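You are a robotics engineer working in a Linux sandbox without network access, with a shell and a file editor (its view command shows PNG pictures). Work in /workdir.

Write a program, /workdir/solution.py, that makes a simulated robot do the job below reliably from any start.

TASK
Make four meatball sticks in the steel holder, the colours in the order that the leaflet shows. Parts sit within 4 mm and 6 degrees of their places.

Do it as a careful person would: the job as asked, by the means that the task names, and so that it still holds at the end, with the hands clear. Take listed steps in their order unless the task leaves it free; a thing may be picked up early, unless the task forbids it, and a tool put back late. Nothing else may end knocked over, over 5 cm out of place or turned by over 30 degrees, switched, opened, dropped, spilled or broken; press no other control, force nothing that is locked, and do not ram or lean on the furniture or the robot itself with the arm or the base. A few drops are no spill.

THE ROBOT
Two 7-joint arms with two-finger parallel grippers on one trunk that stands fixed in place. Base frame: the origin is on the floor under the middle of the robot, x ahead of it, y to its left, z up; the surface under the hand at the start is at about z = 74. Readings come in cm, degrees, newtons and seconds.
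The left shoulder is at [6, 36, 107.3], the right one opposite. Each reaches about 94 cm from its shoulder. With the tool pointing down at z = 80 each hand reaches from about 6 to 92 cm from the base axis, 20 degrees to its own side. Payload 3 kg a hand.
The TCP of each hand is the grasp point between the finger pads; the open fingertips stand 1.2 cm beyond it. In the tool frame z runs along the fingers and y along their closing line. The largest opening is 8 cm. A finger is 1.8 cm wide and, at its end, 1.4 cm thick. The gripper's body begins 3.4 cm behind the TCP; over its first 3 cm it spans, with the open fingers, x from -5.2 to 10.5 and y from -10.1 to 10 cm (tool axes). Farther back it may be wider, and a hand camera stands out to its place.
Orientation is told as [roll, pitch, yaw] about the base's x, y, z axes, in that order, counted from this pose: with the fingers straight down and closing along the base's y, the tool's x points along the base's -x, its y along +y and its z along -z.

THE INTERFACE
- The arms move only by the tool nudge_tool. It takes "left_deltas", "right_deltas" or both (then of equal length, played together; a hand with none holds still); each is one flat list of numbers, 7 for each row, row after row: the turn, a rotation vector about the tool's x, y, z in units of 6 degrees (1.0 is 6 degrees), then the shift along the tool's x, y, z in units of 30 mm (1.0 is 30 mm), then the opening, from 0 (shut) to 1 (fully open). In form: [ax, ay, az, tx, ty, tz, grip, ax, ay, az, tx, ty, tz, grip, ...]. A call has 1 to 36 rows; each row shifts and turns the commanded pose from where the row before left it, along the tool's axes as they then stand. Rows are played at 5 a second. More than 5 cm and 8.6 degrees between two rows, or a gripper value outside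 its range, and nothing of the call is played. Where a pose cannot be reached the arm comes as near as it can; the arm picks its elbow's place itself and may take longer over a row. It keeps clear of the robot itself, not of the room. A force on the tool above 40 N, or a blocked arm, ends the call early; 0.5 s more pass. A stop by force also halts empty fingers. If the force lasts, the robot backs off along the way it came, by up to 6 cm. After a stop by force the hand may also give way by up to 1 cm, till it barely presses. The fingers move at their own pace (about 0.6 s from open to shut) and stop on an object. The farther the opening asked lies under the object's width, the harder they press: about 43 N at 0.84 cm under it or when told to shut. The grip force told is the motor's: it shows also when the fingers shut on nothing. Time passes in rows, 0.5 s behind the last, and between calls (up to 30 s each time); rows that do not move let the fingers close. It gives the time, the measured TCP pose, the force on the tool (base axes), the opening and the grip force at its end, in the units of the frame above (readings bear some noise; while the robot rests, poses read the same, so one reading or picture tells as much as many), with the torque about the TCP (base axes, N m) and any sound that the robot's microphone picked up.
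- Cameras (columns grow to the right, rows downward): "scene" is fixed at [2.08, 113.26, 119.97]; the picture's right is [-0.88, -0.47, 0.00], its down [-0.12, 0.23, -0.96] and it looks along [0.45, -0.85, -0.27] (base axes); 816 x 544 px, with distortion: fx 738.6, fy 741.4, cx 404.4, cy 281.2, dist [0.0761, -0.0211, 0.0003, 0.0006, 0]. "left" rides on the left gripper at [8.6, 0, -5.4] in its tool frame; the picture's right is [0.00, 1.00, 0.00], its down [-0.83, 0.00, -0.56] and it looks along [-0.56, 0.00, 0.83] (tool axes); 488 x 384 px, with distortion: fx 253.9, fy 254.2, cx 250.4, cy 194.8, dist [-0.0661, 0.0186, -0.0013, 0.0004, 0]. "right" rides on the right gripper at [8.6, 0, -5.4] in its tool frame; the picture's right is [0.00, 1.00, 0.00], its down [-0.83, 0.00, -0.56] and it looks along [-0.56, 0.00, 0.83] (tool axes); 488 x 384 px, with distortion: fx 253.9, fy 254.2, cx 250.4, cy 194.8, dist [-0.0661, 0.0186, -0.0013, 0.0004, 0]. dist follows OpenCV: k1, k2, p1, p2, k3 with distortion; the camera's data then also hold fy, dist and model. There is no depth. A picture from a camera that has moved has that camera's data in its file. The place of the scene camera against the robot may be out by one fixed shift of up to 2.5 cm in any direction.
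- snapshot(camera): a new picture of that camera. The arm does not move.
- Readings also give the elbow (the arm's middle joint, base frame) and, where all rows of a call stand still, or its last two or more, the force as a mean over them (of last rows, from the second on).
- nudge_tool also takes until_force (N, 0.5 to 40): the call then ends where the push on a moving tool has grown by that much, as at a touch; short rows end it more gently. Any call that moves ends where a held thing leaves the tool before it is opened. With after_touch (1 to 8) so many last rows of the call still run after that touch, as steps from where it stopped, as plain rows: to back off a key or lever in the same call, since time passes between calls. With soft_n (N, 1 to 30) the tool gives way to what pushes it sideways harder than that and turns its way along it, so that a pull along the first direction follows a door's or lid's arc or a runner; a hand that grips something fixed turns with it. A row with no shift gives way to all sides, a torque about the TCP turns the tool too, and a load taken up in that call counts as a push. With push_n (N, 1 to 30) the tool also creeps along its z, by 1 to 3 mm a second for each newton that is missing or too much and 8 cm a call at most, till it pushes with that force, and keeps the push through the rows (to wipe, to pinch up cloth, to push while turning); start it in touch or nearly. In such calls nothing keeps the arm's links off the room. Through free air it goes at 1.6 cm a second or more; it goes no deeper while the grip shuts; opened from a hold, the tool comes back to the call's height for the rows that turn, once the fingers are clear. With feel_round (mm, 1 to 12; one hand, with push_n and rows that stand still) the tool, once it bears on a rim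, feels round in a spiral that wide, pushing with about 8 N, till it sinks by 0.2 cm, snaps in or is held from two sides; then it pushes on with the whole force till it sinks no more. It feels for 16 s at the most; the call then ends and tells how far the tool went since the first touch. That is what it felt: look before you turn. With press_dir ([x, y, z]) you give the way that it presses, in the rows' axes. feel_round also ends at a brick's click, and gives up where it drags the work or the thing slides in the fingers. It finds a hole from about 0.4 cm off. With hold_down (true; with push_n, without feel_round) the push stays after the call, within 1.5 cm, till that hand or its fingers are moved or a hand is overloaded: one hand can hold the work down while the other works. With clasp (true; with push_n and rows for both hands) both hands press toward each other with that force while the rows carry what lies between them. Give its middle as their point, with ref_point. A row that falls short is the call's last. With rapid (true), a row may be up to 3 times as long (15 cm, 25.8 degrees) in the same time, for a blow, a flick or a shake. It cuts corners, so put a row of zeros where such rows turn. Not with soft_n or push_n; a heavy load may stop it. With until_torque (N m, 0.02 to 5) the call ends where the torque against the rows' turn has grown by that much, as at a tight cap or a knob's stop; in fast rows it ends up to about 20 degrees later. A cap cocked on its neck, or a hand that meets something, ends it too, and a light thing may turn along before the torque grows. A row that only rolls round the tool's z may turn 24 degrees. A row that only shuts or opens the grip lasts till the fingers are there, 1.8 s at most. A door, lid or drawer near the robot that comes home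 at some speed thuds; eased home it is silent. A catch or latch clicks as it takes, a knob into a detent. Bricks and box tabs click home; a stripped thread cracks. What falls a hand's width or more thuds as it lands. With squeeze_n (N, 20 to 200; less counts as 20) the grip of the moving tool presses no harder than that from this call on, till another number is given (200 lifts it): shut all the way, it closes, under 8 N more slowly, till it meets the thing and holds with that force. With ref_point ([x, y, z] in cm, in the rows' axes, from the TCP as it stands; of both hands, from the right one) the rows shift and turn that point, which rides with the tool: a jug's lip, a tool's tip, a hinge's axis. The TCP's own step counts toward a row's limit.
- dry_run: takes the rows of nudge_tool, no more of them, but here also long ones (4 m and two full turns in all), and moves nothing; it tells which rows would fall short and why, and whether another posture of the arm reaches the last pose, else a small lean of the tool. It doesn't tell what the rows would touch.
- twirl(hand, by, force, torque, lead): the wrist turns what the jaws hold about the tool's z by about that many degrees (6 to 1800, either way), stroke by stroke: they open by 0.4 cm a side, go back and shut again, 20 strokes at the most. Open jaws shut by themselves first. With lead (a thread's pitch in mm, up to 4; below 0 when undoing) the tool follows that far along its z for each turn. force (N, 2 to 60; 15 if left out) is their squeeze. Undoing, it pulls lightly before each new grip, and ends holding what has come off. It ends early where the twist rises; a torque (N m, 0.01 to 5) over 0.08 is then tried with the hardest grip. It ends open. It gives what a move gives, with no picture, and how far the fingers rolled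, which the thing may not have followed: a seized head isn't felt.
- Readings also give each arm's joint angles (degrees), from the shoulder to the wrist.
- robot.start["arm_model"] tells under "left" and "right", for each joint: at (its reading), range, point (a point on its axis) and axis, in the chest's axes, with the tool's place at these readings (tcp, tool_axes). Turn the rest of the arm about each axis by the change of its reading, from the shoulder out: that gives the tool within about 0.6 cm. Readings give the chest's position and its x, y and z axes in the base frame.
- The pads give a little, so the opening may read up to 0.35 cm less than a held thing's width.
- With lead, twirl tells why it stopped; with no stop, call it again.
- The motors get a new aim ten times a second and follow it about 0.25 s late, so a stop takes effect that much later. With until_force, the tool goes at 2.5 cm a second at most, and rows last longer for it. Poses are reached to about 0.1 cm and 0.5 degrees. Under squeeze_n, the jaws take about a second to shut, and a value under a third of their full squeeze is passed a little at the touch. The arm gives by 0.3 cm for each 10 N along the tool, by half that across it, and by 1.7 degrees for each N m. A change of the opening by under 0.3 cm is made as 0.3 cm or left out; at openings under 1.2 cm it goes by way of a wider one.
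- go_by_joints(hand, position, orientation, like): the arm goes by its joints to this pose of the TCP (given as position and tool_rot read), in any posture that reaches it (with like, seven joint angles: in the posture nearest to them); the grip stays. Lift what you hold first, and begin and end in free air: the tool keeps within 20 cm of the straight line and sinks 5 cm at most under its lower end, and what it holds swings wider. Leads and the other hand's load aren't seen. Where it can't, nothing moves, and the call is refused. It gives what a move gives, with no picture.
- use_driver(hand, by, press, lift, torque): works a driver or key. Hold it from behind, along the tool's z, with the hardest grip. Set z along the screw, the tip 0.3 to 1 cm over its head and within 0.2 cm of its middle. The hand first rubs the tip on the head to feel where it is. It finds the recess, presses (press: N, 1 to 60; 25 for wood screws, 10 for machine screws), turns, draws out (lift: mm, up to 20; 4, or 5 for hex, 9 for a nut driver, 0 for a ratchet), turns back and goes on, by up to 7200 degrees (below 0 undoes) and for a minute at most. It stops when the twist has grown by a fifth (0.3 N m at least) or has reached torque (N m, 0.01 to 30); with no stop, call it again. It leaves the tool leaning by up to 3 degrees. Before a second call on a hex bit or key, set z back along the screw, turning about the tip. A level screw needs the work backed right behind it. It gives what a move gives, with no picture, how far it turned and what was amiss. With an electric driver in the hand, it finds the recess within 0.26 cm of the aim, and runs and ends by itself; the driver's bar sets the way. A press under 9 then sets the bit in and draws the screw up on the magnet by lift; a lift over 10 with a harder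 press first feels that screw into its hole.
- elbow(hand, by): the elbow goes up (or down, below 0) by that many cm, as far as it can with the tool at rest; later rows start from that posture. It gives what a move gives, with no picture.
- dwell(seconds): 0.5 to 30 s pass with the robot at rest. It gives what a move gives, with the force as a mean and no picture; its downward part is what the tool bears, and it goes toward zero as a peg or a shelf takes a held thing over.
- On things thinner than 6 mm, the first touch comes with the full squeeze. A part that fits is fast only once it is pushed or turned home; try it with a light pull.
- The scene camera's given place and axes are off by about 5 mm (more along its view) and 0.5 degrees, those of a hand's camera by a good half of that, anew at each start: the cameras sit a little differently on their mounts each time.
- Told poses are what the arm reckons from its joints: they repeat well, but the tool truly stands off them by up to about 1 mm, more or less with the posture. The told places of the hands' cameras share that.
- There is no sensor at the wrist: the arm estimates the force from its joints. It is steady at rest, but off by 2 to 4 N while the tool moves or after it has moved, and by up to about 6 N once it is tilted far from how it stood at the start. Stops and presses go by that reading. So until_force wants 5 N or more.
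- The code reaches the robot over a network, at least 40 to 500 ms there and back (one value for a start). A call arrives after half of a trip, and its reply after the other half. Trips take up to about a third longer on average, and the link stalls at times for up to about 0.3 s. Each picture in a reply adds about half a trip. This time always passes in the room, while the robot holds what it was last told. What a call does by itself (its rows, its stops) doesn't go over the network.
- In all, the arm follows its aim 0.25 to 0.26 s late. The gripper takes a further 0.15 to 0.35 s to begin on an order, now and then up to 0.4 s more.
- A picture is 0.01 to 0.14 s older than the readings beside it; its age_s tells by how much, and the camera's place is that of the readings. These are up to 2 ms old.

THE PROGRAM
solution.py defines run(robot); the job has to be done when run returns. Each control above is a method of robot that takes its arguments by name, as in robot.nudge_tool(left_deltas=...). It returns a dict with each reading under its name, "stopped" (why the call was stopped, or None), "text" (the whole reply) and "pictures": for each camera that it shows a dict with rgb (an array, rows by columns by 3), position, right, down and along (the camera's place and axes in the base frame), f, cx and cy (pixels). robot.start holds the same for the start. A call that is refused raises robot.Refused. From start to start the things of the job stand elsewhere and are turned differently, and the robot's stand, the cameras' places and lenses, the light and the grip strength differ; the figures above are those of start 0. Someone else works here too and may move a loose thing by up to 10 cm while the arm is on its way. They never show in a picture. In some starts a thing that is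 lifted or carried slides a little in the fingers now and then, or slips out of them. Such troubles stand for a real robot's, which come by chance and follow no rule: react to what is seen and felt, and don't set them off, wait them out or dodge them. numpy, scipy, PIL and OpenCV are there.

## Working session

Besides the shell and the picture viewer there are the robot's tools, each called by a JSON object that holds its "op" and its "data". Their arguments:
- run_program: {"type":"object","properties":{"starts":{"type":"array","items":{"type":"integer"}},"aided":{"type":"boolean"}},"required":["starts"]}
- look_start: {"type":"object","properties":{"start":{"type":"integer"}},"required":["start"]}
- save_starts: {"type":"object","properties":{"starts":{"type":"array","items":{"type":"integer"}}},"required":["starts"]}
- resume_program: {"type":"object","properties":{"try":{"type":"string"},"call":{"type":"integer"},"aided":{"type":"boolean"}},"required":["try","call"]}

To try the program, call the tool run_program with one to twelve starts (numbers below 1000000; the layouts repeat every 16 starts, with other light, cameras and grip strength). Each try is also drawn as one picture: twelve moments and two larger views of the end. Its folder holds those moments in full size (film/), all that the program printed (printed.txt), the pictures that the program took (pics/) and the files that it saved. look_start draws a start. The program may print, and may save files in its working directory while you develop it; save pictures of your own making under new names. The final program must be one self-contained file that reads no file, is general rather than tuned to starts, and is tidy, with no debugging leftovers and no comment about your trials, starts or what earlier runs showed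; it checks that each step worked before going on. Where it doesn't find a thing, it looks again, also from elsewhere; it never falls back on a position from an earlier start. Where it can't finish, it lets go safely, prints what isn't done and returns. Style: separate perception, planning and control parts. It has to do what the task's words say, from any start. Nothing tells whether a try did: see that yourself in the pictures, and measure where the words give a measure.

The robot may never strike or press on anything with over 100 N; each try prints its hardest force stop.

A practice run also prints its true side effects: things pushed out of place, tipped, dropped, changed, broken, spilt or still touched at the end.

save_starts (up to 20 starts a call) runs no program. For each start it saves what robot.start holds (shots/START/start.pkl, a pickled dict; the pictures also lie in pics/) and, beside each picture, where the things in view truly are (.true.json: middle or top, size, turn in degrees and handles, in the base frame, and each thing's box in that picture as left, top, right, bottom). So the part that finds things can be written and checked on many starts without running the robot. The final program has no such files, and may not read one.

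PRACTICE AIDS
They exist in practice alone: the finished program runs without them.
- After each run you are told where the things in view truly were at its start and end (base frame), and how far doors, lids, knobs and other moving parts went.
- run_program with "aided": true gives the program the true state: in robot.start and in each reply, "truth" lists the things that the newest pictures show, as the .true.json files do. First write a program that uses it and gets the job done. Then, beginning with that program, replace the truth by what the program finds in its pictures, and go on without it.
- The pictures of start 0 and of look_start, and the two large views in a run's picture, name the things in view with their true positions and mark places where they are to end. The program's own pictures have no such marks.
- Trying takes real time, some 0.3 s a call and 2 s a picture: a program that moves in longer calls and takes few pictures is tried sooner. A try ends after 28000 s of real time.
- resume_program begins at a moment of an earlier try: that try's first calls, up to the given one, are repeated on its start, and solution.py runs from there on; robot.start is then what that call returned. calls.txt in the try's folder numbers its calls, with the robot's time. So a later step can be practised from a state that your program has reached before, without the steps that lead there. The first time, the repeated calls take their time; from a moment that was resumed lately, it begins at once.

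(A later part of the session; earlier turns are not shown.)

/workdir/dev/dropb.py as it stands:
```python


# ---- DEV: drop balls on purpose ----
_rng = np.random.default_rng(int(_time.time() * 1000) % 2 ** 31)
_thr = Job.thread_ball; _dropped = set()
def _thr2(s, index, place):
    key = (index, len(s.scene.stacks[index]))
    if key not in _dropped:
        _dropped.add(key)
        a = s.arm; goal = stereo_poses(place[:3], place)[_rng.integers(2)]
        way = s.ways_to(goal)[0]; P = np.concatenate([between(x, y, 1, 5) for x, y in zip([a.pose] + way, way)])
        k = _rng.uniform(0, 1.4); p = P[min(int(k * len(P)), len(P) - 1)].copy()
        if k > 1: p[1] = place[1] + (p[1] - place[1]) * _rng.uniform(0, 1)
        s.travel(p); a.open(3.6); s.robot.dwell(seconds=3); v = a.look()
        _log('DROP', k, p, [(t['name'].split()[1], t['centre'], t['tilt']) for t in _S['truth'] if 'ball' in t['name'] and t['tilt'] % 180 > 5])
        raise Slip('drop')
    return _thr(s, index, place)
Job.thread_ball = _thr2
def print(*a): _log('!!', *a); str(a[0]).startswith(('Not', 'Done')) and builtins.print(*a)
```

{"op": "run_program", "data": {"starts": [4,5,6,8,9,10], "aided": true}}

```text
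start 4: the program ran to its end; ended at 491 s after 390 calls; force stops 0; side effects: none; picture: runs/012_start4/film.png
truly, at the start (base frame, cm): bamboo stick middle [71.9, 14.3, 81.9], turned -90.0 degrees; bamboo stick middle [71.9, 8.3, 81.9], turned -90.0 degrees; bamboo stick middle [71.5, 2.3, 81.9], turned -90.0 degrees; bamboo stick middle [71.4, -4.3, 81.9], turned -90.0 degrees; pierced black meatball middle [57.2, -24.4, 76.1], turned 8.0 degrees; pierced fish ball middle [70.0, -9.9, 76.1], turned 25.0 degrees; pierced prawn ball middle [59.9, 26.4, 76.1], turned -7.0 degrees; pierced black meatball middle [41.3, 30.0, 75.2], turned -169.0 degrees; pierced fish ball middle [76.2, 41.7, 75.2], turned -14.0 degrees; pierced prawn ball middle [64.7, 34.8, 76.1], turned -166.0 degrees; pierced black meatball middle [53.7, -14.8, 76.1], turned -161.0 degrees; pierced prawn ball middle [59.6, -31.4, 75.2], turned -77.0 degrees; pierced prawn ball middle [46.4, 21.4, 75.2], turned -117.0 degrees; pierced black meatball middle [61.7, -12.1, 76.1], turned -4.0 degrees; pierced fish ball middle [67.2, 8.7, 76.1], turned -24.0 degrees; pierced fish ball middle [72.5, -20.3, 76.1], turned -61.0 degrees
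truly, at the end (base frame, cm): bamboo stick middle [60.7, 14.7, 83.3], turned -90.0 degrees; bamboo stick middle [60.6, 8.2, 83.3], turned -90.0 degrees; bamboo stick middle [60.7, 1.7, 83.3], turned -95.0 degrees; bamboo stick middle [60.6, -4.8, 83.3], turned -89.0 degrees; pierced black meatball middle [60.7, -4.8, 80.5], turned -82.0 degrees; pierced fish ball middle [60.8, 1.7, 85.4], turned 10.0 degrees; pierced prawn ball middle [60.5, 8.2, 83.0], turned 38.0 degrees; pierced black meatball middle [60.6, 14.7, 80.5], turned -169.0 degrees; pierced fish ball middle [60.7, 14.8, 83.0], turned -13.0 degrees; pierced prawn ball middle [60.6, 14.8, 85.4], turned -75.0 degrees; pierced black meatball middle [60.7, 1.7, 83.0], turned -158.0 degrees; pierced prawn ball middle [60.6, -4.8, 83.0], turned 15.0 degrees; pierced prawn ball middle [60.7, 1.7, 80.5], turned -113.0 degrees; pierced black meatball middle [60.5, 8.3, 85.4], turned 41.0 degrees; pierced fish ball middle [60.6, 8.2, 80.5], turned 141.0 degrees; pierced fish ball middle [60.6, -4.9, 85.4], turned -67.0 degrees
the fingers did not get hold of a part
a fish ball is not where it was
Done: four meatball sticks stand in the holder.

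start 5: the program ran to its end; ended at 726 s after 628 calls; force stops 0; side effects: none; picture: runs/012_start5/film.png
truly, at the start (base frame, cm): bamboo stick middle [81.9, 9.3, 81.9], turned -90.0 degrees; bamboo stick middle [81.9, 3.3, 81.9], turned -90.0 degrees; bamboo stick middle [81.5, -2.7, 81.9], turned -90.0 degrees; bamboo stick middle [81.4, -9.2, 81.9], turned -90.0 degrees; pierced black meatball middle [58.6, -25.0, 75.3], turned 97.0 degrees; pierced fish ball middle [91.5, -36.9, 75.2], turned -23.0 degrees; pierced prawn ball middle [55.8, 9.4, 75.2], turned -114.0 degrees; pierced black meatball middle [53.5, 26.5, 75.2], turned 122.0 degrees; pierced fish ball middle [77.8, 4.8, 76.1], turned -1.0 degrees; pierced prawn ball middle [72.8, 25.9, 76.1], turned 170.0 degrees; pierced black meatball middle [67.6, -28.8, 76.1], turned 28.0 degrees; pierced prawn ball middle [75.8, -27.1, 76.1], turned 176.0 degrees; pierced prawn ball middle [58.6, -14.0, 75.2], turned -124.0 degrees; pierced black meatball middle [90.5, -30.7, 75.2], turned -118.0 degrees; pierced fish ball middle [81.5, 21.2, 76.1], turned -73.0 degrees; pierced fish ball middle [84.5, -31.0, 76.1], turned 90.0 degrees
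truly, at the end (base frame, cm): bamboo stick middle [70.7, 9.8, 83.3], turned -45.0 degrees; bamboo stick middle [70.7, 3.3, 83.3], turned -45.0 degrees; bamboo stick middle [70.7, -3.1, 83.3], turned -93.0 degrees; bamboo stick middle [70.7, -9.7, 83.3], turned -91.0 degrees; pierced black meatball middle [70.6, -3.1, 83.0], turned -102.0 degrees; pierced fish ball middle [91.5, -36.9, 75.2], turned -23.0 degrees; pierced prawn ball middle [70.7, 3.3, 83.0], turned -112.0 degrees; pierced black meatball middle [70.6, 9.8, 80.5], turned 120.0 degrees; pierced fish ball middle [70.7, -9.7, 85.4], turned -52.0 degrees; pierced prawn ball middle [72.8, 26.0, 76.1], turned 170.0 degrees; pierced black meatball middle [70.7, -9.7, 80.5], turned 104.0 degrees; pierced prawn ball middle [70.6, -9.6, 83.0], turned 175.0 degrees; pierced prawn ball middle [70.6, -3.1, 80.5], turned -104.0 degrees; pierced black meatball middle [70.7, 3.2, 85.4], turned 74.0 degrees; pierced fish ball middle [70.8, 3.3, 80.5], turned -69.0 degrees; pierced fish ball middle [70.7, -3.2, 85.4], turned 88.0 degrees
a fish ball is not on its stick
a part slipped out of the left hand
a prawn ball is not where it was
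there is no room to take a black meatball as planned
Not done: socket 1 lacks: fish ball, prawn ball

start 6: the program ran to its end; ended at 484 s after 379 calls; force stops 0; side effects: none; picture: runs/012_start6/film.png
truly, at the start (base frame, cm): bamboo stick middle [72.0, -0.7, 81.9], turned -90.0 degrees; bamboo stick middle [72.0, -6.7, 81.9], turned -90.0 degrees; bamboo stick middle [72.0, -12.7, 81.9], turned -90.0 degrees; bamboo stick middle [71.4, -19.3, 81.9], turned -90.0 degrees; pierced black meatball middle [53.3, -35.3, 76.1], turned -174.0 degrees; pierced fish ball middle [66.9, -31.1, 76.1], turned -33.0 degrees; pierced prawn ball middle [62.5, 7.3, 76.1], turned -32.0 degrees; pierced black meatball middle [59.2, 14.8, 76.1], turned -136.0 degrees; pierced fish ball middle [68.8, 20.0, 76.1], turned 38.0 degrees; pierced prawn ball middle [63.3, 21.6, 76.2], turned -40.0 degrees; pierced black meatball middle [55.4, -30.2, 76.1], turned 122.0 degrees; pierced prawn ball middle [60.7, -27.8, 76.1], turned -90.0 degrees; pierced prawn ball middle [46.0, 2.5, 75.2], turned 1.0 degrees; pierced black meatball middle [70.1, -40.3, 76.1], turned 17.0 degrees; pierced fish ball middle [71.9, 28.0, 75.2], turned 8.0 degrees; pierced fish ball middle [80.8, -36.7, 75.2], turned 137.0 degrees
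truly, at the end (base frame, cm): bamboo stick middle [60.5, -0.2, 83.3], turned -88.0 degrees; bamboo stick middle [60.7, -6.7, 83.3], turned -85.0 degrees; bamboo stick middle [60.6, -13.2, 83.3], turned -89.0 degrees; bamboo stick middle [60.6, -19.7, 83.3], turned -88.0 degrees; pierced black meatball middle [60.6, -13.2, 83.0], turned -84.0 degrees; pierced fish ball middle [60.7, -6.8, 80.5], turned -19.0 degrees; pierced prawn ball middle [60.6, -6.7, 83.0], turned -75.0 degrees; pierced black meatball middle [60.6, -0.2, 80.5], turned -135.0 degrees; pierced fish ball middle [60.7, -13.3, 85.4], turned 128.0 degrees; pierced prawn ball middle [60.4, -0.3, 85.4], turned -41.0 degrees; pierced black meatball middle [60.7, -6.7, 85.4], turned 108.0 degrees; pierced prawn ball middle [60.6, -19.7, 83.0], turned -163.0 degrees; pierced prawn ball middle [60.6, -13.3, 80.5], turned 1.0 degrees; pierced black meatball middle [60.6, -19.7, 80.5], turned 110.0 degrees; pierced fish ball middle [60.5, -0.2, 83.0], turned -53.0 degrees; pierced fish ball middle [60.6, -19.6, 85.4], turned 120.0 degrees
Done: four meatball sticks stand in the holder.

start 8: the program ran to its end; ended at 526 s after 414 calls; force stops 0; side effects: none; picture: runs/012_start8/film.png
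truly, at the start (base frame, cm): bamboo stick middle [71.9, 9.3, 81.9], turned -90.0 degrees; bamboo stick middle [71.9, 3.3, 81.9], turned -90.0 degrees; bamboo stick middle [71.5, -2.7, 81.9], turned -90.0 degrees; bamboo stick middle [71.4, -9.2, 81.9], turned -90.0 degrees; pierced black meatball middle [56.7, -27.5, 76.1], turned -90.0 degrees; pierced fish ball middle [67.2, -7.1, 76.1], turned -10.0 degrees; pierced prawn ball middle [47.6, 18.9, 75.2], turned 95.0 degrees; pierced black meatball middle [55.4, 38.8, 75.2], turned -112.0 degrees; pierced fish ball middle [72.0, 36.5, 75.2], turned -81.0 degrees; pierced prawn ball middle [65.9, 29.4, 76.1], turned -99.0 degrees; pierced black meatball middle [54.1, -20.4, 76.1], turned 57.0 degrees; pierced prawn ball middle [59.6, -36.9, 75.2], turned 118.0 degrees; pierced prawn ball middle [53.5, 16.1, 76.1], turned 28.0 degrees; pierced black meatball middle [61.6, -20.5, 76.1], turned -126.0 degrees; pierced fish ball middle [80.7, 32.9, 75.2], turned 171.0 degrees; pierced fish ball middle [70.6, -17.5, 76.1], turned -100.0 degrees
truly, at the end (base frame, cm): bamboo stick middle [60.7, 9.7, 83.3], turned -90.0 degrees; bamboo stick middle [60.6, 3.2, 83.3], turned -89.0 degrees; bamboo stick middle [60.7, -3.2, 83.3], turned -99.0 degrees; bamboo stick middle [60.6, -9.7, 83.3], turned -90.0 degrees; pierced black meatball middle [60.6, -9.8, 80.5], turned -90.0 degrees; pierced fish ball middle [60.6, -3.2, 85.4], turned -159.0 degrees; pierced prawn ball middle [60.6, 3.2, 83.0], turned 95.0 degrees; pierced black meatball middle [60.7, 9.6, 80.5], turned -112.0 degrees; pierced fish ball middle [60.7, 9.6, 83.0], turned -157.0 degrees; pierced prawn ball middle [60.7, 9.7, 85.4], turned 170.0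 degrees; pierced black meatball middle [60.5, 3.2, 85.4], turned 58.0 degrees; pierced prawn ball middle [60.6, -9.6, 83.0], turned -166.0 degrees; pierced prawn ball middle [60.6, -3.2, 80.5], turned 26.0 degrees; pierced black meatball middle [60.6, -3.2, 83.0], turned -80.0 degrees; pierced fish ball middle [60.6, 3.2, 80.5], turned -159.0 degrees; pierced fish ball middle [60.7, -9.7, 85.4], turned -101.0 degrees
Done: four meatball sticks stand in the holder.

start 9: the program ran to its end; ended at 611 s after 404 calls; force stops 0; side effects: none; picture: runs/012_start9/film.png
truly, at the start (base frame, cm): bamboo stick middle [76.9, -5.7, 81.9], turned -90.0 degrees; bamboo stick middle [76.9, -11.7, 81.9], turned -90.0 degrees; bamboo stick middle [76.5, -17.7, 81.9], turned -90.0 degrees; bamboo stick middle [76.4, -24.2, 81.9], turned -90.0 degrees; pierced black meatball middle [61.7, -42.5, 76.1], turned -90.0 degrees; pierced fish ball middle [82.1, -51.1, 75.2], turned 48.0 degrees; pierced prawn ball middle [58.5, 3.3, 76.1], turned 67.0 degrees; pierced black meatball middle [47.1, 13.2, 75.2], turned -90.0 degrees; pierced fish ball middle [86.6, 18.7, 75.2], turned -167.0 degrees; pierced prawn ball middle [67.7, 9.9, 76.1], turned 57.0 degrees; pierced black meatball middle [54.2, -43.5, 75.3], turned 87.0 degrees; pierced prawn ball middle [76.8, -34.9, 76.1], turned 177.0 degrees; pierced prawn ball middle [45.2, -4.8, 75.2], turned -128.0 degrees; pierced black meatball middle [66.1, -51.5, 75.2], turned -123.0 degrees; pierced fish ball middle [73.2, -3.2, 76.1], turned -16.0 degrees; pierced fish ball middle [87.0, -43.9, 75.2], turned 171.0 degrees
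truly, at the end (base frame, cm): bamboo stick middle [65.7, -5.3, 83.3], turned -90.0 degrees; bamboo stick middle [65.8, -11.7, 83.3], turned -91.0 degrees; bamboo stick middle [65.7, -18.2, 83.3], turned -94.0 degrees; bamboo stick middle [65.7, -24.8, 83.3], turned -87.0 degrees; pierced black meatball middle [65.6, -18.2, 83.0], turned -95.0 degrees; pierced fish ball middle [65.8, -24.7, 85.4], turned 93.0 degrees; pierced prawn ball middle [65.7, -11.8, 83.0], turned 69.0 degrees; pierced black meatball middle [65.7, -5.3, 80.5], turned -89.0 degrees; pierced fish ball middle [65.7, -5.3, 83.0], turned -154.0 degrees; pierced prawn ball middle [65.8, -5.3, 85.4], turned 59.0 degrees; pierced black meatball middle [65.7, -11.7, 85.4], turned 83.0 degrees; pierced prawn ball middle [65.7, -24.8, 83.0], turned 158.0 degrees; pierced prawn ball middle [65.7, -18.2, 80.5], turned -128.0 degrees; pierced black meatball middle [65.7, -24.7, 80.5], turned 160.0 degrees; pierced fish ball middle [65.8, -11.8, 80.5], turned 164.0 degrees; pierced fish ball middle [65.7, -18.2, 85.4], turned 141.0 degrees
Done: four meatball sticks stand in the holder.

start 10: the program ran to its end; ended at 806 s after 785 calls; force stops 1, the hardest at 47 N; side effects: none; picture: runs/012_start10/film.png
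truly, at the start (base frame, cm): bamboo stick middle [76.9, 4.3, 81.9], turned -90.0 degrees; bamboo stick middle [76.9, -1.7, 81.9], turned -90.0 degrees; bamboo stick middle [76.5, -7.7, 81.9], turned -90.0 degrees; bamboo stick middle [76.4, -14.2, 81.9], turned -90.0 degrees; pierced black meatball middle [60.9, -33.5, 76.1], turned -44.0 degrees; pierced fish ball middle [70.4, -33.7, 76.1], turned 59.0 degrees; pierced prawn ball middle [68.4, 15.2, 76.1], turned -177.0 degrees; pierced black meatball middle [65.4, 21.5, 76.1], turned -123.0 degrees; pierced fish ball middle [76.8, 11.0, 76.1], turned 119.0 degrees; pierced prawn ball middle [69.4, 26.6, 76.1], turned -86.0 degrees; pierced black meatball middle [58.7, -25.2, 76.1], turned 23.0 degrees; pierced prawn ball middle [67.8, -41.8, 75.2], turned -156.0 degrees; pierced prawn ball middle [47.8, 8.2, 75.2], turned 104.0 degrees; pierced black meatball middle [86.7, -31.1, 75.2], turned 159.0 degrees; pierced fish ball middle [78.9, 17.8, 76.1], turned -128.0 degrees; pierced fish ball middle [77.7, -34.1, 76.1], turned -55.0 degrees
truly, at the end (base frame, cm): bamboo stick middle [65.7, 4.8, 83.3], turned -79.0 degrees; bamboo stick middle [65.7, -1.7, 83.3], turned -35.0 degrees; bamboo stick middle [56.4, -4.1, 75.3], turned -112.0 degrees; bamboo stick middle [65.7, -14.8, 83.3], turned -89.0 degrees; pierced black meatball middle [66.0, -17.0, 77.5], turned -62.0 degrees; pierced fish ball middle [70.4, -33.7, 76.1], turned 59.0 degrees; pierced prawn ball middle [65.7, -1.7, 83.0], turned 159.0 degrees; pierced black meatball middle [65.7, 4.8, 80.5], turned 176.0 degrees; pierced fish ball middle [65.7, -1.7, 80.5], turned 90.0 degrees; pierced prawn ball middle [65.7, 4.9, 85.4], turned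 -81.0 degrees; pierced black meatball middle [65.7, -1.7, 85.4], turned -68.0 degrees; pierced prawn ball middle [65.8, -14.8, 83.0], turned -80.0 degrees; pierced prawn ball middle [60.5, -5.5, 76.2], turned 63.0 degrees; pierced black meatball middle [65.6, -14.8, 80.5], turned 112.0 degrees; pierced fish ball middle [65.7, 4.9, 83.0], turned -126.0 degrees; pierced fish ball middle [65.7, -14.7, 85.4], turned -25.0 degrees
a part slipped out of the right hand
a black meatball is not on its stick
the right hand did not get through
a black meatball did not go onto its stick
a black meatball did not go onto its stick
a black meatball did not go onto its stick
a black meatball did not go onto its stick
a black meatball did not go onto its stick
a black meatball did not go onto its stick
a black meatball did not go onto its stick
a black meatball did not go onto its stick
a black meatball did not go onto its stick
a black meatball did not go onto its stick
a part slipped out of the right hand
Not done: socket 3 lacks: black meatball, fish ball
```

```bash
cd /workdir
grep -n "!!\|> search" runs/012_start10/out.txt | head -8; n=$(grep -n "did not get through" runs/012_start10/out.txt | head -1 | cut -d: -f1); m=$(grep -n "slipped" runs/012_start10/out.txt | head -1 | cut -d: -f1); sed -n "$((m-12)),$((n+6))p" runs/012_start10/out.txt | cut -c1-260 | grep -v "look V.*\[\]$" | head -90
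```

```text
172:!! a part slipped out of the right hand
184:!! a black meatball is not on its stick
188:  > search (<function Job.add_ball.<locals>.<lambda> at 0x7f3695ff54e0>) t=161
425:!! the right hand did not get through
509:!! a black meatball did not go onto its stick
564:!! a black meatball did not go onto its stick
618:!! a black meatball did not go onto its stick
672:!! a black meatball did not go onto its stick
      look V137 [ 60.96 -33.39  83.71] [('black', [60.9, -33.5, 76.1], 0)]
    = hole_axis (V137, [ 61.09 -33.24  76.12]) -> [-0.03  0.03  1.  ]
  > take_ball  t=146
      #138 r 2  [61.06, -33.24, 79.28] [-0.1, 0.3, 44.7] w 4.56 [-1.1, -1.0, -1.3] 
    > grasp ([ 61.09 -33.24  76.67   0.     0.    45.  ], 2.80) t=148
        #139 r 6 F [61.13, -33.22, 76.67] [0.0, -0.1, 45.1] w 4.56 [-1.9, -0.3, -0.9] 
        #140 r 1  [61.12, -33.22, 76.61] [0.1, -0.1, 45.1] w 2.62 [-2.4, -0.9, -1.0] 
      #141 r 3  [61.05, -33.23, 83.69] [0.1, -0.1, 45.1] w 2.62 [-1.8, -1.5, -2.7] 
  > thread_ball (3, [ 65.84 -14.57  90.32   0.     0.     0.  ]) t=153
    > measure_stick  t=153
        #143 r 7  [65.68, -17.77, 95.37] [0.3, -0.3, -0.1] w 2.16 [-2.2, 0.2, 1.0] stopped in row 7 (right hand): the held thing left the tool; the commanded pose is now the measured one heard: thud
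        #144 r 2  [65.7, -17.8, 95.34] [0.3, -0.3, 0.0] w 3.12 [-2.7, 0.4, 1.0] 
!! a part slipped out of the right hand
  > stack_reaches (3, 0) t=156
      #146 r 3  [58.7, -14.53, 94.06] [0.1, -10.0, -0.3] w 3.12 [-0.9, 0.7, -1.3] 
    = ball_shown_at (V147, [ 65.74 -14.57  80.55]) -> False
      #149 r 3  [54.77, -9.63, 94.93] [-0.3, -10.2, 0.2] w 3.12 [-1.7, -0.3, -1.2] 
    = ball_shown_at (V150, [ 65.74 -14.57  80.55]) -> False
      #152 r 4  [56.75, -19.48, 97.03] [0.3, -9.8, 0.2] w 3.12 [-2.5, 0.1, -0.3] 
    = ball_shown_at (V153, [ 65.74 -14.57  80.55]) -> False
  = stack_reaches  -> False
!! a black meatball is not on its stick
> let_go () t=161
> add_ball (3) t=161
  = plan_ball  -> Plan(21 black@[ 86.94 -30.93  75.22] right pick [ 86.81 -31.07  75.73   0.   -20.    45.  ] place [-20.   0.])
  > search (<function Job.add_ball.<locals>.<lambda> at 0x7f3695ff54e0>) t=161
      #155 r 6  [49.93, -33.79, 105.06] [-0.1, 24.8, -0.3] w 7.97 [-0.5, -1.3, -0.1] 
      #158 r 6  [67.09, -36.78, 100.96] [0.1, 10.4, -0.1] w 7.97 [-0.8, -1.4, 0.2] 
      look V159 [ 67.1  -36.67 100.94] [('fish', [70.4, -33.7, 76.1], 0)]
      #161 r 3  [70.48, -43.57, 96.98] [0.0, -10.2, 0.2] w 7.97 [-3.5, -0.3, -0.8] 
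      look V162 [ 70.54 -43.51  97.  ] [('prawn', [67.8, -41.8, 75.2], 0)]
      #164 r 12  [54.0, -13.78, 103.02] [-0.2, 19.8, -0.3] w 7.97 [-0.5, -1.8, -2.6] 
      #167 r 12  [42.06, -45.02, 103.96] [0.2, 0.1, 0.2] w 7.97 [-0.9, -1.0, 0.2] 
      #169 l 8  [49.97, 24.31, 104.98] [0.2, 24.9, 0.0] w 7.97 [0.5, -2.1, 0.8] 
      #172 l 6  [67.0, 27.26, 101.02] [-0.2, 10.1, 0.2] w 7.97 [-1.2, 0.2, 1.7] 
      look V173 [ 67.    27.32 100.99] [('prawn', [69.4, 26.6, 76.1], 0)]
      #175 l 3  [70.55, 34.15, 97.06] [0.1, -10.1, 0.2] w 7.97 [-0.6, 0.4, 0.0] 
      #178 l 12  [53.87, 4.35, 103.01] [-0.1, 20.0, -0.4] w 7.97 [0.9, -0.3, 0.4] 
> add_ball (3) t=186
  = plan_ball  -> Plan(25 black@[ 86.93 -30.93  75.22] right pick [ 86.8  -31.06  75.73   0.   -20.    45.  ] place [-20.   0.])
  > examine (Plan(25 black@[ 86.93 -30.93  75.22] right pick [ 86.8  -31.06  75.73   0.   -20.    45.  ] place [-20.   0.])) t=186
      #181 l 15  [41.92, 45.04, 104.04] [0.0, 0.2, 0.2] w 7.97 [0.9, -0.8, 0.4] 
      #183 r 19  [86.81, -31.14, 82.72] [-0.2, -19.9, 44.8] w 4.56 [-0.6, -0.8, 0.1] 
      look V184 [ 86.83 -31.07  82.75] [('black', [86.7, -31.1, 75.2], 0)]
    = hole_axis (V184, [ 86.86 -30.74  75.22]) -> [-0.02  0.07  1.  ]
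  > take_ball  t=197
      #185 r 2  [86.7, -30.93, 78.34] [0.4, -19.9, 45.2] w 4.56 [-2.2, -1.2, -0.3] 
    > grasp ([ 86.73 -30.88  75.73   0.   -20.    45.  ], 2.80) t=198
        #186 r 6 F [86.77, -30.92, 75.72] [-0.3, -20.0, 44.9] w 4.56 [-0.3, -1.4, -1.2] 
        #187 r 1  [86.76, -30.92, 75.7] [-0.3, -20.0, 44.9] w 2.47 [-0.4, -1.3, -1.4] 
      #188 r 3  [86.75, -30.94, 82.69] [-0.2, -20.0, 44.9] w 2.47 [-1.5, 0.4, -1.7] 
  > thread_ball (3, [ 65.84 -14.57  90.32   0.   -20.     0.  ]) t=203
    > measure_stick  t=203
        #190 r 13  [64.04, -17.7, 95.03] [0.1, -20.3, 0.1] w 2.47 [-1.9, -1.7, 0.4] 
        look V191 [ 64.13 -17.63  95.07] [('stick', [65.7, -14.7, 83.3], 0), ('black', [66.0, -17.0, 77.5], 0), ('black', [64.0, -17.8, 94.6], 0)]
        #192 r 3  [63.98, -11.35, 95.0] [-0.1, -19.8, 0.2] w 2.47 [0.0, 0.6, 0.2] 
        look V193 [ 64.04 -11.28  95.07] [('stick', [65.8, -8.0, 83.3], 2), ('stick', [65.7, -14.7, 83.3], 0), ('black', [64.0, -11.4, 94.6], 0)]
    = measure_stick  -> (S[ 65.73 -14.5   76.35]>[ 65.67 -14.52  90.35], V193)
      = hole_axis (V193, [ 64.27 -11.27  94.56]) -> [-0.14 -0.07  0.99]
    = held_ball (V193, black@[-0.02  0.    0.52][-0.34 -0.   -0.94]) -> black@[-0.02  0.01  0.54][-0.34 -0.   -0.94]
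      #194 r 2  [65.48, -14.54, 93.48] [0.1, -19.8, -0.3] w 2.47 [-2.2, 0.7, 1.6] 
      #195 r 15 F [65.59, -14.64, 87.13] [-0.3, -20.2, 0.0] w 2.47 [-2.2, -2.4, -0.5] 
      #196 r 2  [65.59, -14.66, 87.17] [-0.2, -20.2, 0.0] w 3.96 [-3.0, -2.1, -0.5] 
      #197 r 3  [65.6, -14.65, 93.65] [-0.2, -20.2, 0.1] w 3.96 [-3.3, 1.5, -0.2] 
  > stack_reaches (3, 0) t=215
      #199 r 3  [58.73, -14.57, 93.99] [0.2, -10.0, -0.1] w 3.96 [-0.8, -1.1, -0.2] 
    = ball_shown_at (V200, [ 65.74 -14.57  80.55]) -> True
  = stack_reaches  -> True
> add_ball (2) t=216
  = plan_ball  -> Plan(0 prawn@[48.03  8.37 75.22] right pick [48.03  8.37 75.77  0.    0.    0.  ] place [0. 0.])
  > examine (Plan(0 prawn@[48.03  8.37 75.22] right pick [48.03  8.37 75.77  0.    0.    0.  ] place [0. 0.])) t=216
      #202 r 10  [48.01, 8.29, 82.73] [-0.1, -0.1, 0.0] w 4.56 [-1.9, -1.0, -0.8] 
      look V203 [48.08  8.36 82.76] [('prawn', [47.8, 8.2, 75.2], 0)]
    = hole_axis (V203, [47.86  8.4  75.22]) -> [0.02 0.01 1.  ]
  > take_ball  t=220
      #204 r 2  [47.87, 8.46, 78.38] [0.0, -0.1, 0.1] w 4.56 [-1.6, -1.5, -2.1] 
    > grasp ([47.86  8.4  75.77  0.    0.    0.  ], 2.80) t=221
        #205 r 6 F [47.88, 8.38, 75.78] [-0.1, 0.4, 0.0] w 4.56 [-1.0, -2.1, -1.4] 
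        #206 r 1  [47.87, 8.4, 75.73] [-0.1, 0.4, 0.1] w 2.54 [-2.0, -2.1, -0.7] 
      #207 r 3  [47.78, 8.31, 82.66] [-0.2, 0.4, 0.1] w 2.54 [-0.7, -0.6, -1.5] 
  > thread_ball (2, [65.82 -8.07 90.32  0.    0.    0.  ]) t=226
    > measure_stick  t=226
        #209 r 9  [65.68, -4.88, 95.43] [0.0, 0.1, -0.1] w 2.54 [-0.8, 0.7, -0.9] 
        look V210 [65.76 -4.84 95.44] [('stick', [65.9, -1.8, 83.3], 3), ('stick', [65.8, -8.0, 83.3], 2), ('prawn', [65.6, -5.0, 94.9], 1)]
        #211 r 3  [65.75, -11.27, 95.32] [0.1, 0.0, -0.2] w 2.54 [-0.6, 0.1, -0.9] 
        look V212 [ 65.81 -11.23  95.33] [('stick', [65.8, -8.0, 83.3], 2), ('stick', [65.6, -14.8, 83.3], 1), ('prawn', [65.7, -11.4, 94.8], 1), ('black', [65.6, -14.8, 80.5], 0)]
    = measure_stick  -> (S[65.78 -8.11 76.35]>[66.07 -7.66 90.34], V212)
      = hole_axis (V212, [ 65.95 -11.23  94.69]) -> [ 0.08 -0.    1.  ]
    = held_ball (V212, prawn@[0.01 0.   0.51][ 0.01 -0.   -1.  ]) -> prawn@[-0.03  0.    0.56][ 0.01 -0.   -1.  ]
      #213 r 2  [66.14, -7.73, 93.47] [0.1, -0.3, 0.3] w 2.52 [-2.5, -1.3, -1.5] 
```

```bash
cd /workdir; grep -n "!!\|> search\|= plan_ball\|DRY\|plan_turn\|plan_set" runs/012_start5/out.txt | cut -c1-200 | head -70
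```

```text
158:  = plan_ball  -> Plan(13 black@[ 67.63 -28.95  76.11] right pick [ 67.63 -28.95  76.66   0.     0.   -75.  ] place [0. 0.])
188:  = plan_ball  -> Plan(0 prawn@[ 58.62 -14.07  75.21] right pick [ 58.62 -14.07  75.76   0.     0.     0.  ] place [0. 0.])
218:  = plan_ball  -> Plan(18 fish @[81.66 21.04 76.11] left pick [ 81.57  21.04  76.65   0.   -10.     0.  ] place [-10.   0.])
249:  = plan_ball  -> Plan(0 black@[53.44 26.59 75.21] left pick [53.44 26.59 75.76  0.    0.    0.  ] place [0. 0.])
280:  = plan_ball  -> Plan(27 fish @[77.94  4.7  76.11] left pick [  77.94    4.7    76.66    0.      0.   -180.  ] place [0. 0.])
315:!! a fish ball is not on its stick
318:  = plan_ball  -> Plan(29 fish @[ 84.54 -30.87  76.11] right pick [ 84.44 -30.87  76.65   0.   -10.     0.  ] place [-10.  30.])
319:  > search (<function Job.add_ball.<locals>.<lambda> at 0x7f57a29ae8e0>) t=270
329:  = plan_ball  -> Plan(26 fish @[84.84 13.92 76.11] left pick [ 84.75  13.92  76.65   0.   -10.     0.  ] place [-10.   0.])
347:      = plan_set_down  -> [ 49.61  -2.    75.92   0.   -10.     0.  ]
354:  = plan_ball  -> Plan(0 fish @[49.7  -2.06 75.21] left pick [49.7  -2.06 75.76  0.    0.    0.  ] place [0. 0.])
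383:      = plan_set_down  -> [49.73 -2.   75.8   0.    0.    0.  ]
390:  = plan_ball  -> Plan(0 fish @[49.77 -2.04 75.21] left pick [49.77 -2.04 75.76  0.    0.    0.  ] place [0. 0.])
419:      = plan_set_down  -> [49.74 -2.   75.78  0.    0.    0.  ]
426:  = plan_ball  -> Plan(0 fish @[49.7  -2.04 75.21] left pick [49.7  -2.04 75.76  0.    0.    0.  ] place [0. 0.])
455:      = plan_set_down  -> [49.79 -2.   75.82  0.    0.    0.  ]
462:  = plan_ball  -> Plan(0 fish @[49.8  -2.01 75.21] left pick [49.8  -2.01 75.76  0.    0.    0.  ] place [0. 0.])
491:      = plan_set_down  -> [49.69 -2.   75.78  0.    0.    0.  ]
498:  = plan_ball  -> Plan(0 fish @[49.75 -1.97 75.21] left pick [49.75 -1.97 75.76  0.    0.    0.  ] place [0. 0.])
527:      = plan_set_down  -> [49.7  -2.   75.83  0.    0.    0.  ]
534:  = plan_ball  -> Plan(0 fish @[49.71 -2.02 75.21] left pick [49.71 -2.02 75.76  0.    0.    0.  ] place [0. 0.])
563:      = plan_set_down  -> [49.76 -2.   75.89  0.    0.    0.  ]
570:  = plan_ball  -> Plan(0 fish @[49.72 -1.97 75.21] left pick [49.72 -1.97 75.76  0.    0.    0.  ] place [0. 0.])
599:!! a part slipped out of the left hand
602:  = plan_ball  -> Plan(29 fish @[ 84.54 -30.87  76.11] right pick [ 84.44 -30.87  76.65   0.   -10.     0.  ] place [-10.  30.])
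603:  > search (<function Job.add_ball.<locals>.<lambda> at 0x7f57a2a41d00>) t=488
613:  = plan_ball  -> Plan(0 fish @[47.68 -3.23 75.21] left pick [47.68 -3.23 75.76  0.    0.    0.  ] place [0. 0.])
623:    = plan_turn  -> Plan(18 fish @[47.58 -3.17 75.21][-0.51  0.77  0.37] left pick [ 47.49  -3.01  75.72   0.   -20.   -60.  ] place None)
635:      = plan_set_down  -> [ 50.05  -2.17  75.71   0.    40.   -30.  ]
642:  = plan_ball  -> Plan(0 prawn@[55.98  9.43 75.21] left pick [55.98  9.43 75.76  0.    0.    0.  ] place [0. 0.])
646:!! a prawn ball is not where it was
649:  = plan_ball  -> Plan(0 prawn@[58.66 15.7  75.21] left pick [58.66 15.7  75.76  0.    0.    0.  ] place [0. 0.])
680:  = plan_ball  -> Plan(24 black@[ 58.76 -25.06  75.21] right pick [ 58.76 -25.06  75.76   0.     0.     0.  ] place [0. 0.])
691:    = plan_turn  -> Plan(33 black@[ 58.56 -24.88  75.21][0.94 0.21 0.27] right pick [ 58.74 -24.83  75.72   0.   -20.   195.  ] place None)
703:      = plan_set_down  -> [ 50.01  11.85  75.72   0.    40.   -30.  ]
710:  = plan_ball  -> Plan(20 black@[49.71 11.95 75.21] right pick [49.71 11.95 75.76  0.    0.    0.  ] place [0. 0.])
740:  = plan_ball  -> Plan(0 prawn@[ 75.89 -27.    76.11] right pick [ 75.89 -27.    76.66   0.     0.     0.  ] place [0. 0.])
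770:  = plan_ball  -> Plan(27 fish @[50.31 -2.27 75.21] right pick [50.31 -2.27 75.76  0.    0.    0.  ] place [0. 0.])
800:  = plan_ball  -> Plan(37 fish @[ 84.62 -30.94  76.11] right pick [ 84.52 -30.94  76.65   0.   -10.     0.  ] place [-10.   0.])
830:  = plan_ball  -> Plan(32 black@[ 90.67 -30.67  75.21] right pick [ 90.48 -30.67  75.72   0.   -20.     0.  ] place [-20.   0.])
836:!! there is no room to take a black meatball as planned
839:  = plan_ball  -> Plan(59 black@[ 90.73 -30.66  75.21][0.02 0.04 1.  ] right pick [ 90.47 -30.59  75.68   0.    30.   165.  ] place None)
851:    = plan_set_down  -> [50.01  0.   75.77  0.   30.    0.  ]
858:  = plan_ball  -> Plan(4 black@[49.75  0.   75.21] left pick [49.75  0.   75.76  0.    0.    0.  ] place [0. 0.])
890:!! Not done: socket 1 lacks: fish ball, prawn ball
```

```bash
cd /workdir && wc -l src/*.py && cat build.sh && cat dev/tail.py
```

```text
   78 src/a_head.py
  106 src/b_view.py
   57 src/c_calib.py
  108 src/d_holder.py
  166 src/e_ball.py
  207 src/f_stick.py
   63 src/g_leaflet.py
   66 src/h_scene.py
  331 src/i_plan.py
  102 src/j_arm.py
  495 src/k_job.py
 1779 total
cd /workdir; cat src/*.py > solution.py; [ "$1" = final ] || cat dev/tail.py >> solution.py; [ -f "dev/$1.py" ] && cat dev/$1.py >> solution.py; python -m py_compile solution.py


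# ---- DEV ----
import builtins, pickle, time as _time, traceback
np.set_printoptions(suppress=True, precision=2, linewidth=220)
_OUT = open('out.txt', 'w'); _S = dict(t=0, n=0, truth=None, d=0, pic=0)
def _log(*a): builtins.print(*a, file=_OUT, flush=True)
def print(*a): _log('!!', *a); builtins.print(*a)
def _short(x):
    if isinstance(x, View): return 'V%d' % getattr(x, 'n', -1)
    if isinstance(x, (list, tuple)): return '(' + ', '.join(_short(i) for i in x) + ')'
    if isinstance(x, Plan): return 'Plan(%.0f %s %s pick %s place %s)' % (x.cost, _short(x.part), x.side, x.pick, None if x.place is None else x.place[4:])
    if isinstance(x, Ball): return '%s@%s%s' % (x.colour[:5], x.centre, '' if x.axis is None else x.axis)
    if isinstance(x, Stick): return 'S%s>%s' % (x.foot, x.tip)
    if isinstance(x, (Job, Arm, Scene)): return ''
    if isinstance(x, float): return '%.2f' % x
    return str(x)
def _trace(owner, name, args=True):
    f = globals()[name] if owner is None else getattr(owner, name)
    def g(*a, **k):
        if owner is Job: _log('  ' * _S['d'] + '>', name, _short(a[1:]) if args else '', 't=%.0f' % _S['t'])
        _S['d'] += 1
        try: r = f(*a, **k)
        finally: _S['d'] -= 1
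        if r is not None or owner is None: _log('  ' * _S['d'] + '=', name, _short(a) if args and owner is None else '', '->', _short(r))
        return r
    globals().__setitem__(name, g) if owner is None else setattr(owner, name, g)
for _n in 'seat_stick add_ball examine stand_up set_ball_down thread_ball insert_stick stack_reaches search grasp let_go straighten inspect take_standing take_fallen examine_fallen check_seat lay_stick_down'.split():
    if hasattr(Job, _n): _trace(Job, _n)
for _n in 'plan_standing_stick plan_ball plan_turn plan_set_down calibrate_mount fit_holder locate_leaflet standing_sticks fallen_sticks plan_fallen_stick plan_lay_down plan_fallen_looks'.split():
    if _n in globals(): _trace(None, _n, False)
for _n in 'held_stick measure_fallen held_ball ball_shown_at hole_axis'.split(): _trace(None, _n)
_trace(Job, 'measure_stick', False); _trace(Job, 'take_ball', False)
_look = Arm.look
def _look2(s):
    v = _look(s); v.n = _S['n']; _VIEWS[v.n] = (s.side, v.opening, s.mount_error, _S['truth'])
    near = [(t['name'].split()[1], t['centre'], t['tilt']) for t in _S['truth'] or [] if np.linalg.norm((t['centre'] - v.tcp)[:2]) < 5]
    _log('  ' * _S['d'] + '  look V%d' % v.n, v.tcp, near); return v
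Arm.look = _look2; _VIEWS = {}
class _Robot:
    def __init__(s, r): s.r = r; s.start = r.start; s.Refused = r.Refused
    def __getattr__(s, name):
        def call(**k):
            r = getattr(s.r, name)(**k); _S['n'] += 1; _S['t'] = r.get('time', _S['t']); _S['truth'] = r.get('truth', _S['truth'])
            heard = [l for l in r['text'].split('\n') if 'heard' in l or 'short' in l]
            if name == 'nudge_tool':
                sd = 'left' if 'left_deltas' in k else 'right'
                _log('  ' * _S['d'] + '  #%d' % _S['n'], sd[0], len(k[sd + '_deltas']) // 7, 'F' if 'until_force' in k else '', r[sd + '_position'], r[sd + '_tool_rot'], 'w', r[sd + '_width'], r[sd + '_wrist_force'], (r['stopped'] or '')[:110], *heard)
            elif name == 'dry_run' and 'fall short' in r['text']: _log('  ' * _S['d'] + '  #%d DRY' % _S['n'], r['text'][:600].replace('\n', ' | '))
            elif heard: _log('  ' * _S['d'] + '  #%d' % _S['n'], name, *heard)
            return r
        return call
_run = run
def run(robot):
    t0 = _time.time()
    try: _run(_Robot(robot))
    except Exception: _log(traceback.format_exc()); raise
    finally:
        _log('FINAL', [(t['name'].split()[1], t['centre'], t['tilt']) for t in _S['truth'] or []])
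        pickle.dump(_VIEWS, open('views.pkl', 'wb')); _log('real', _time.time() - t0, 'cpu', _time.process_time())
```

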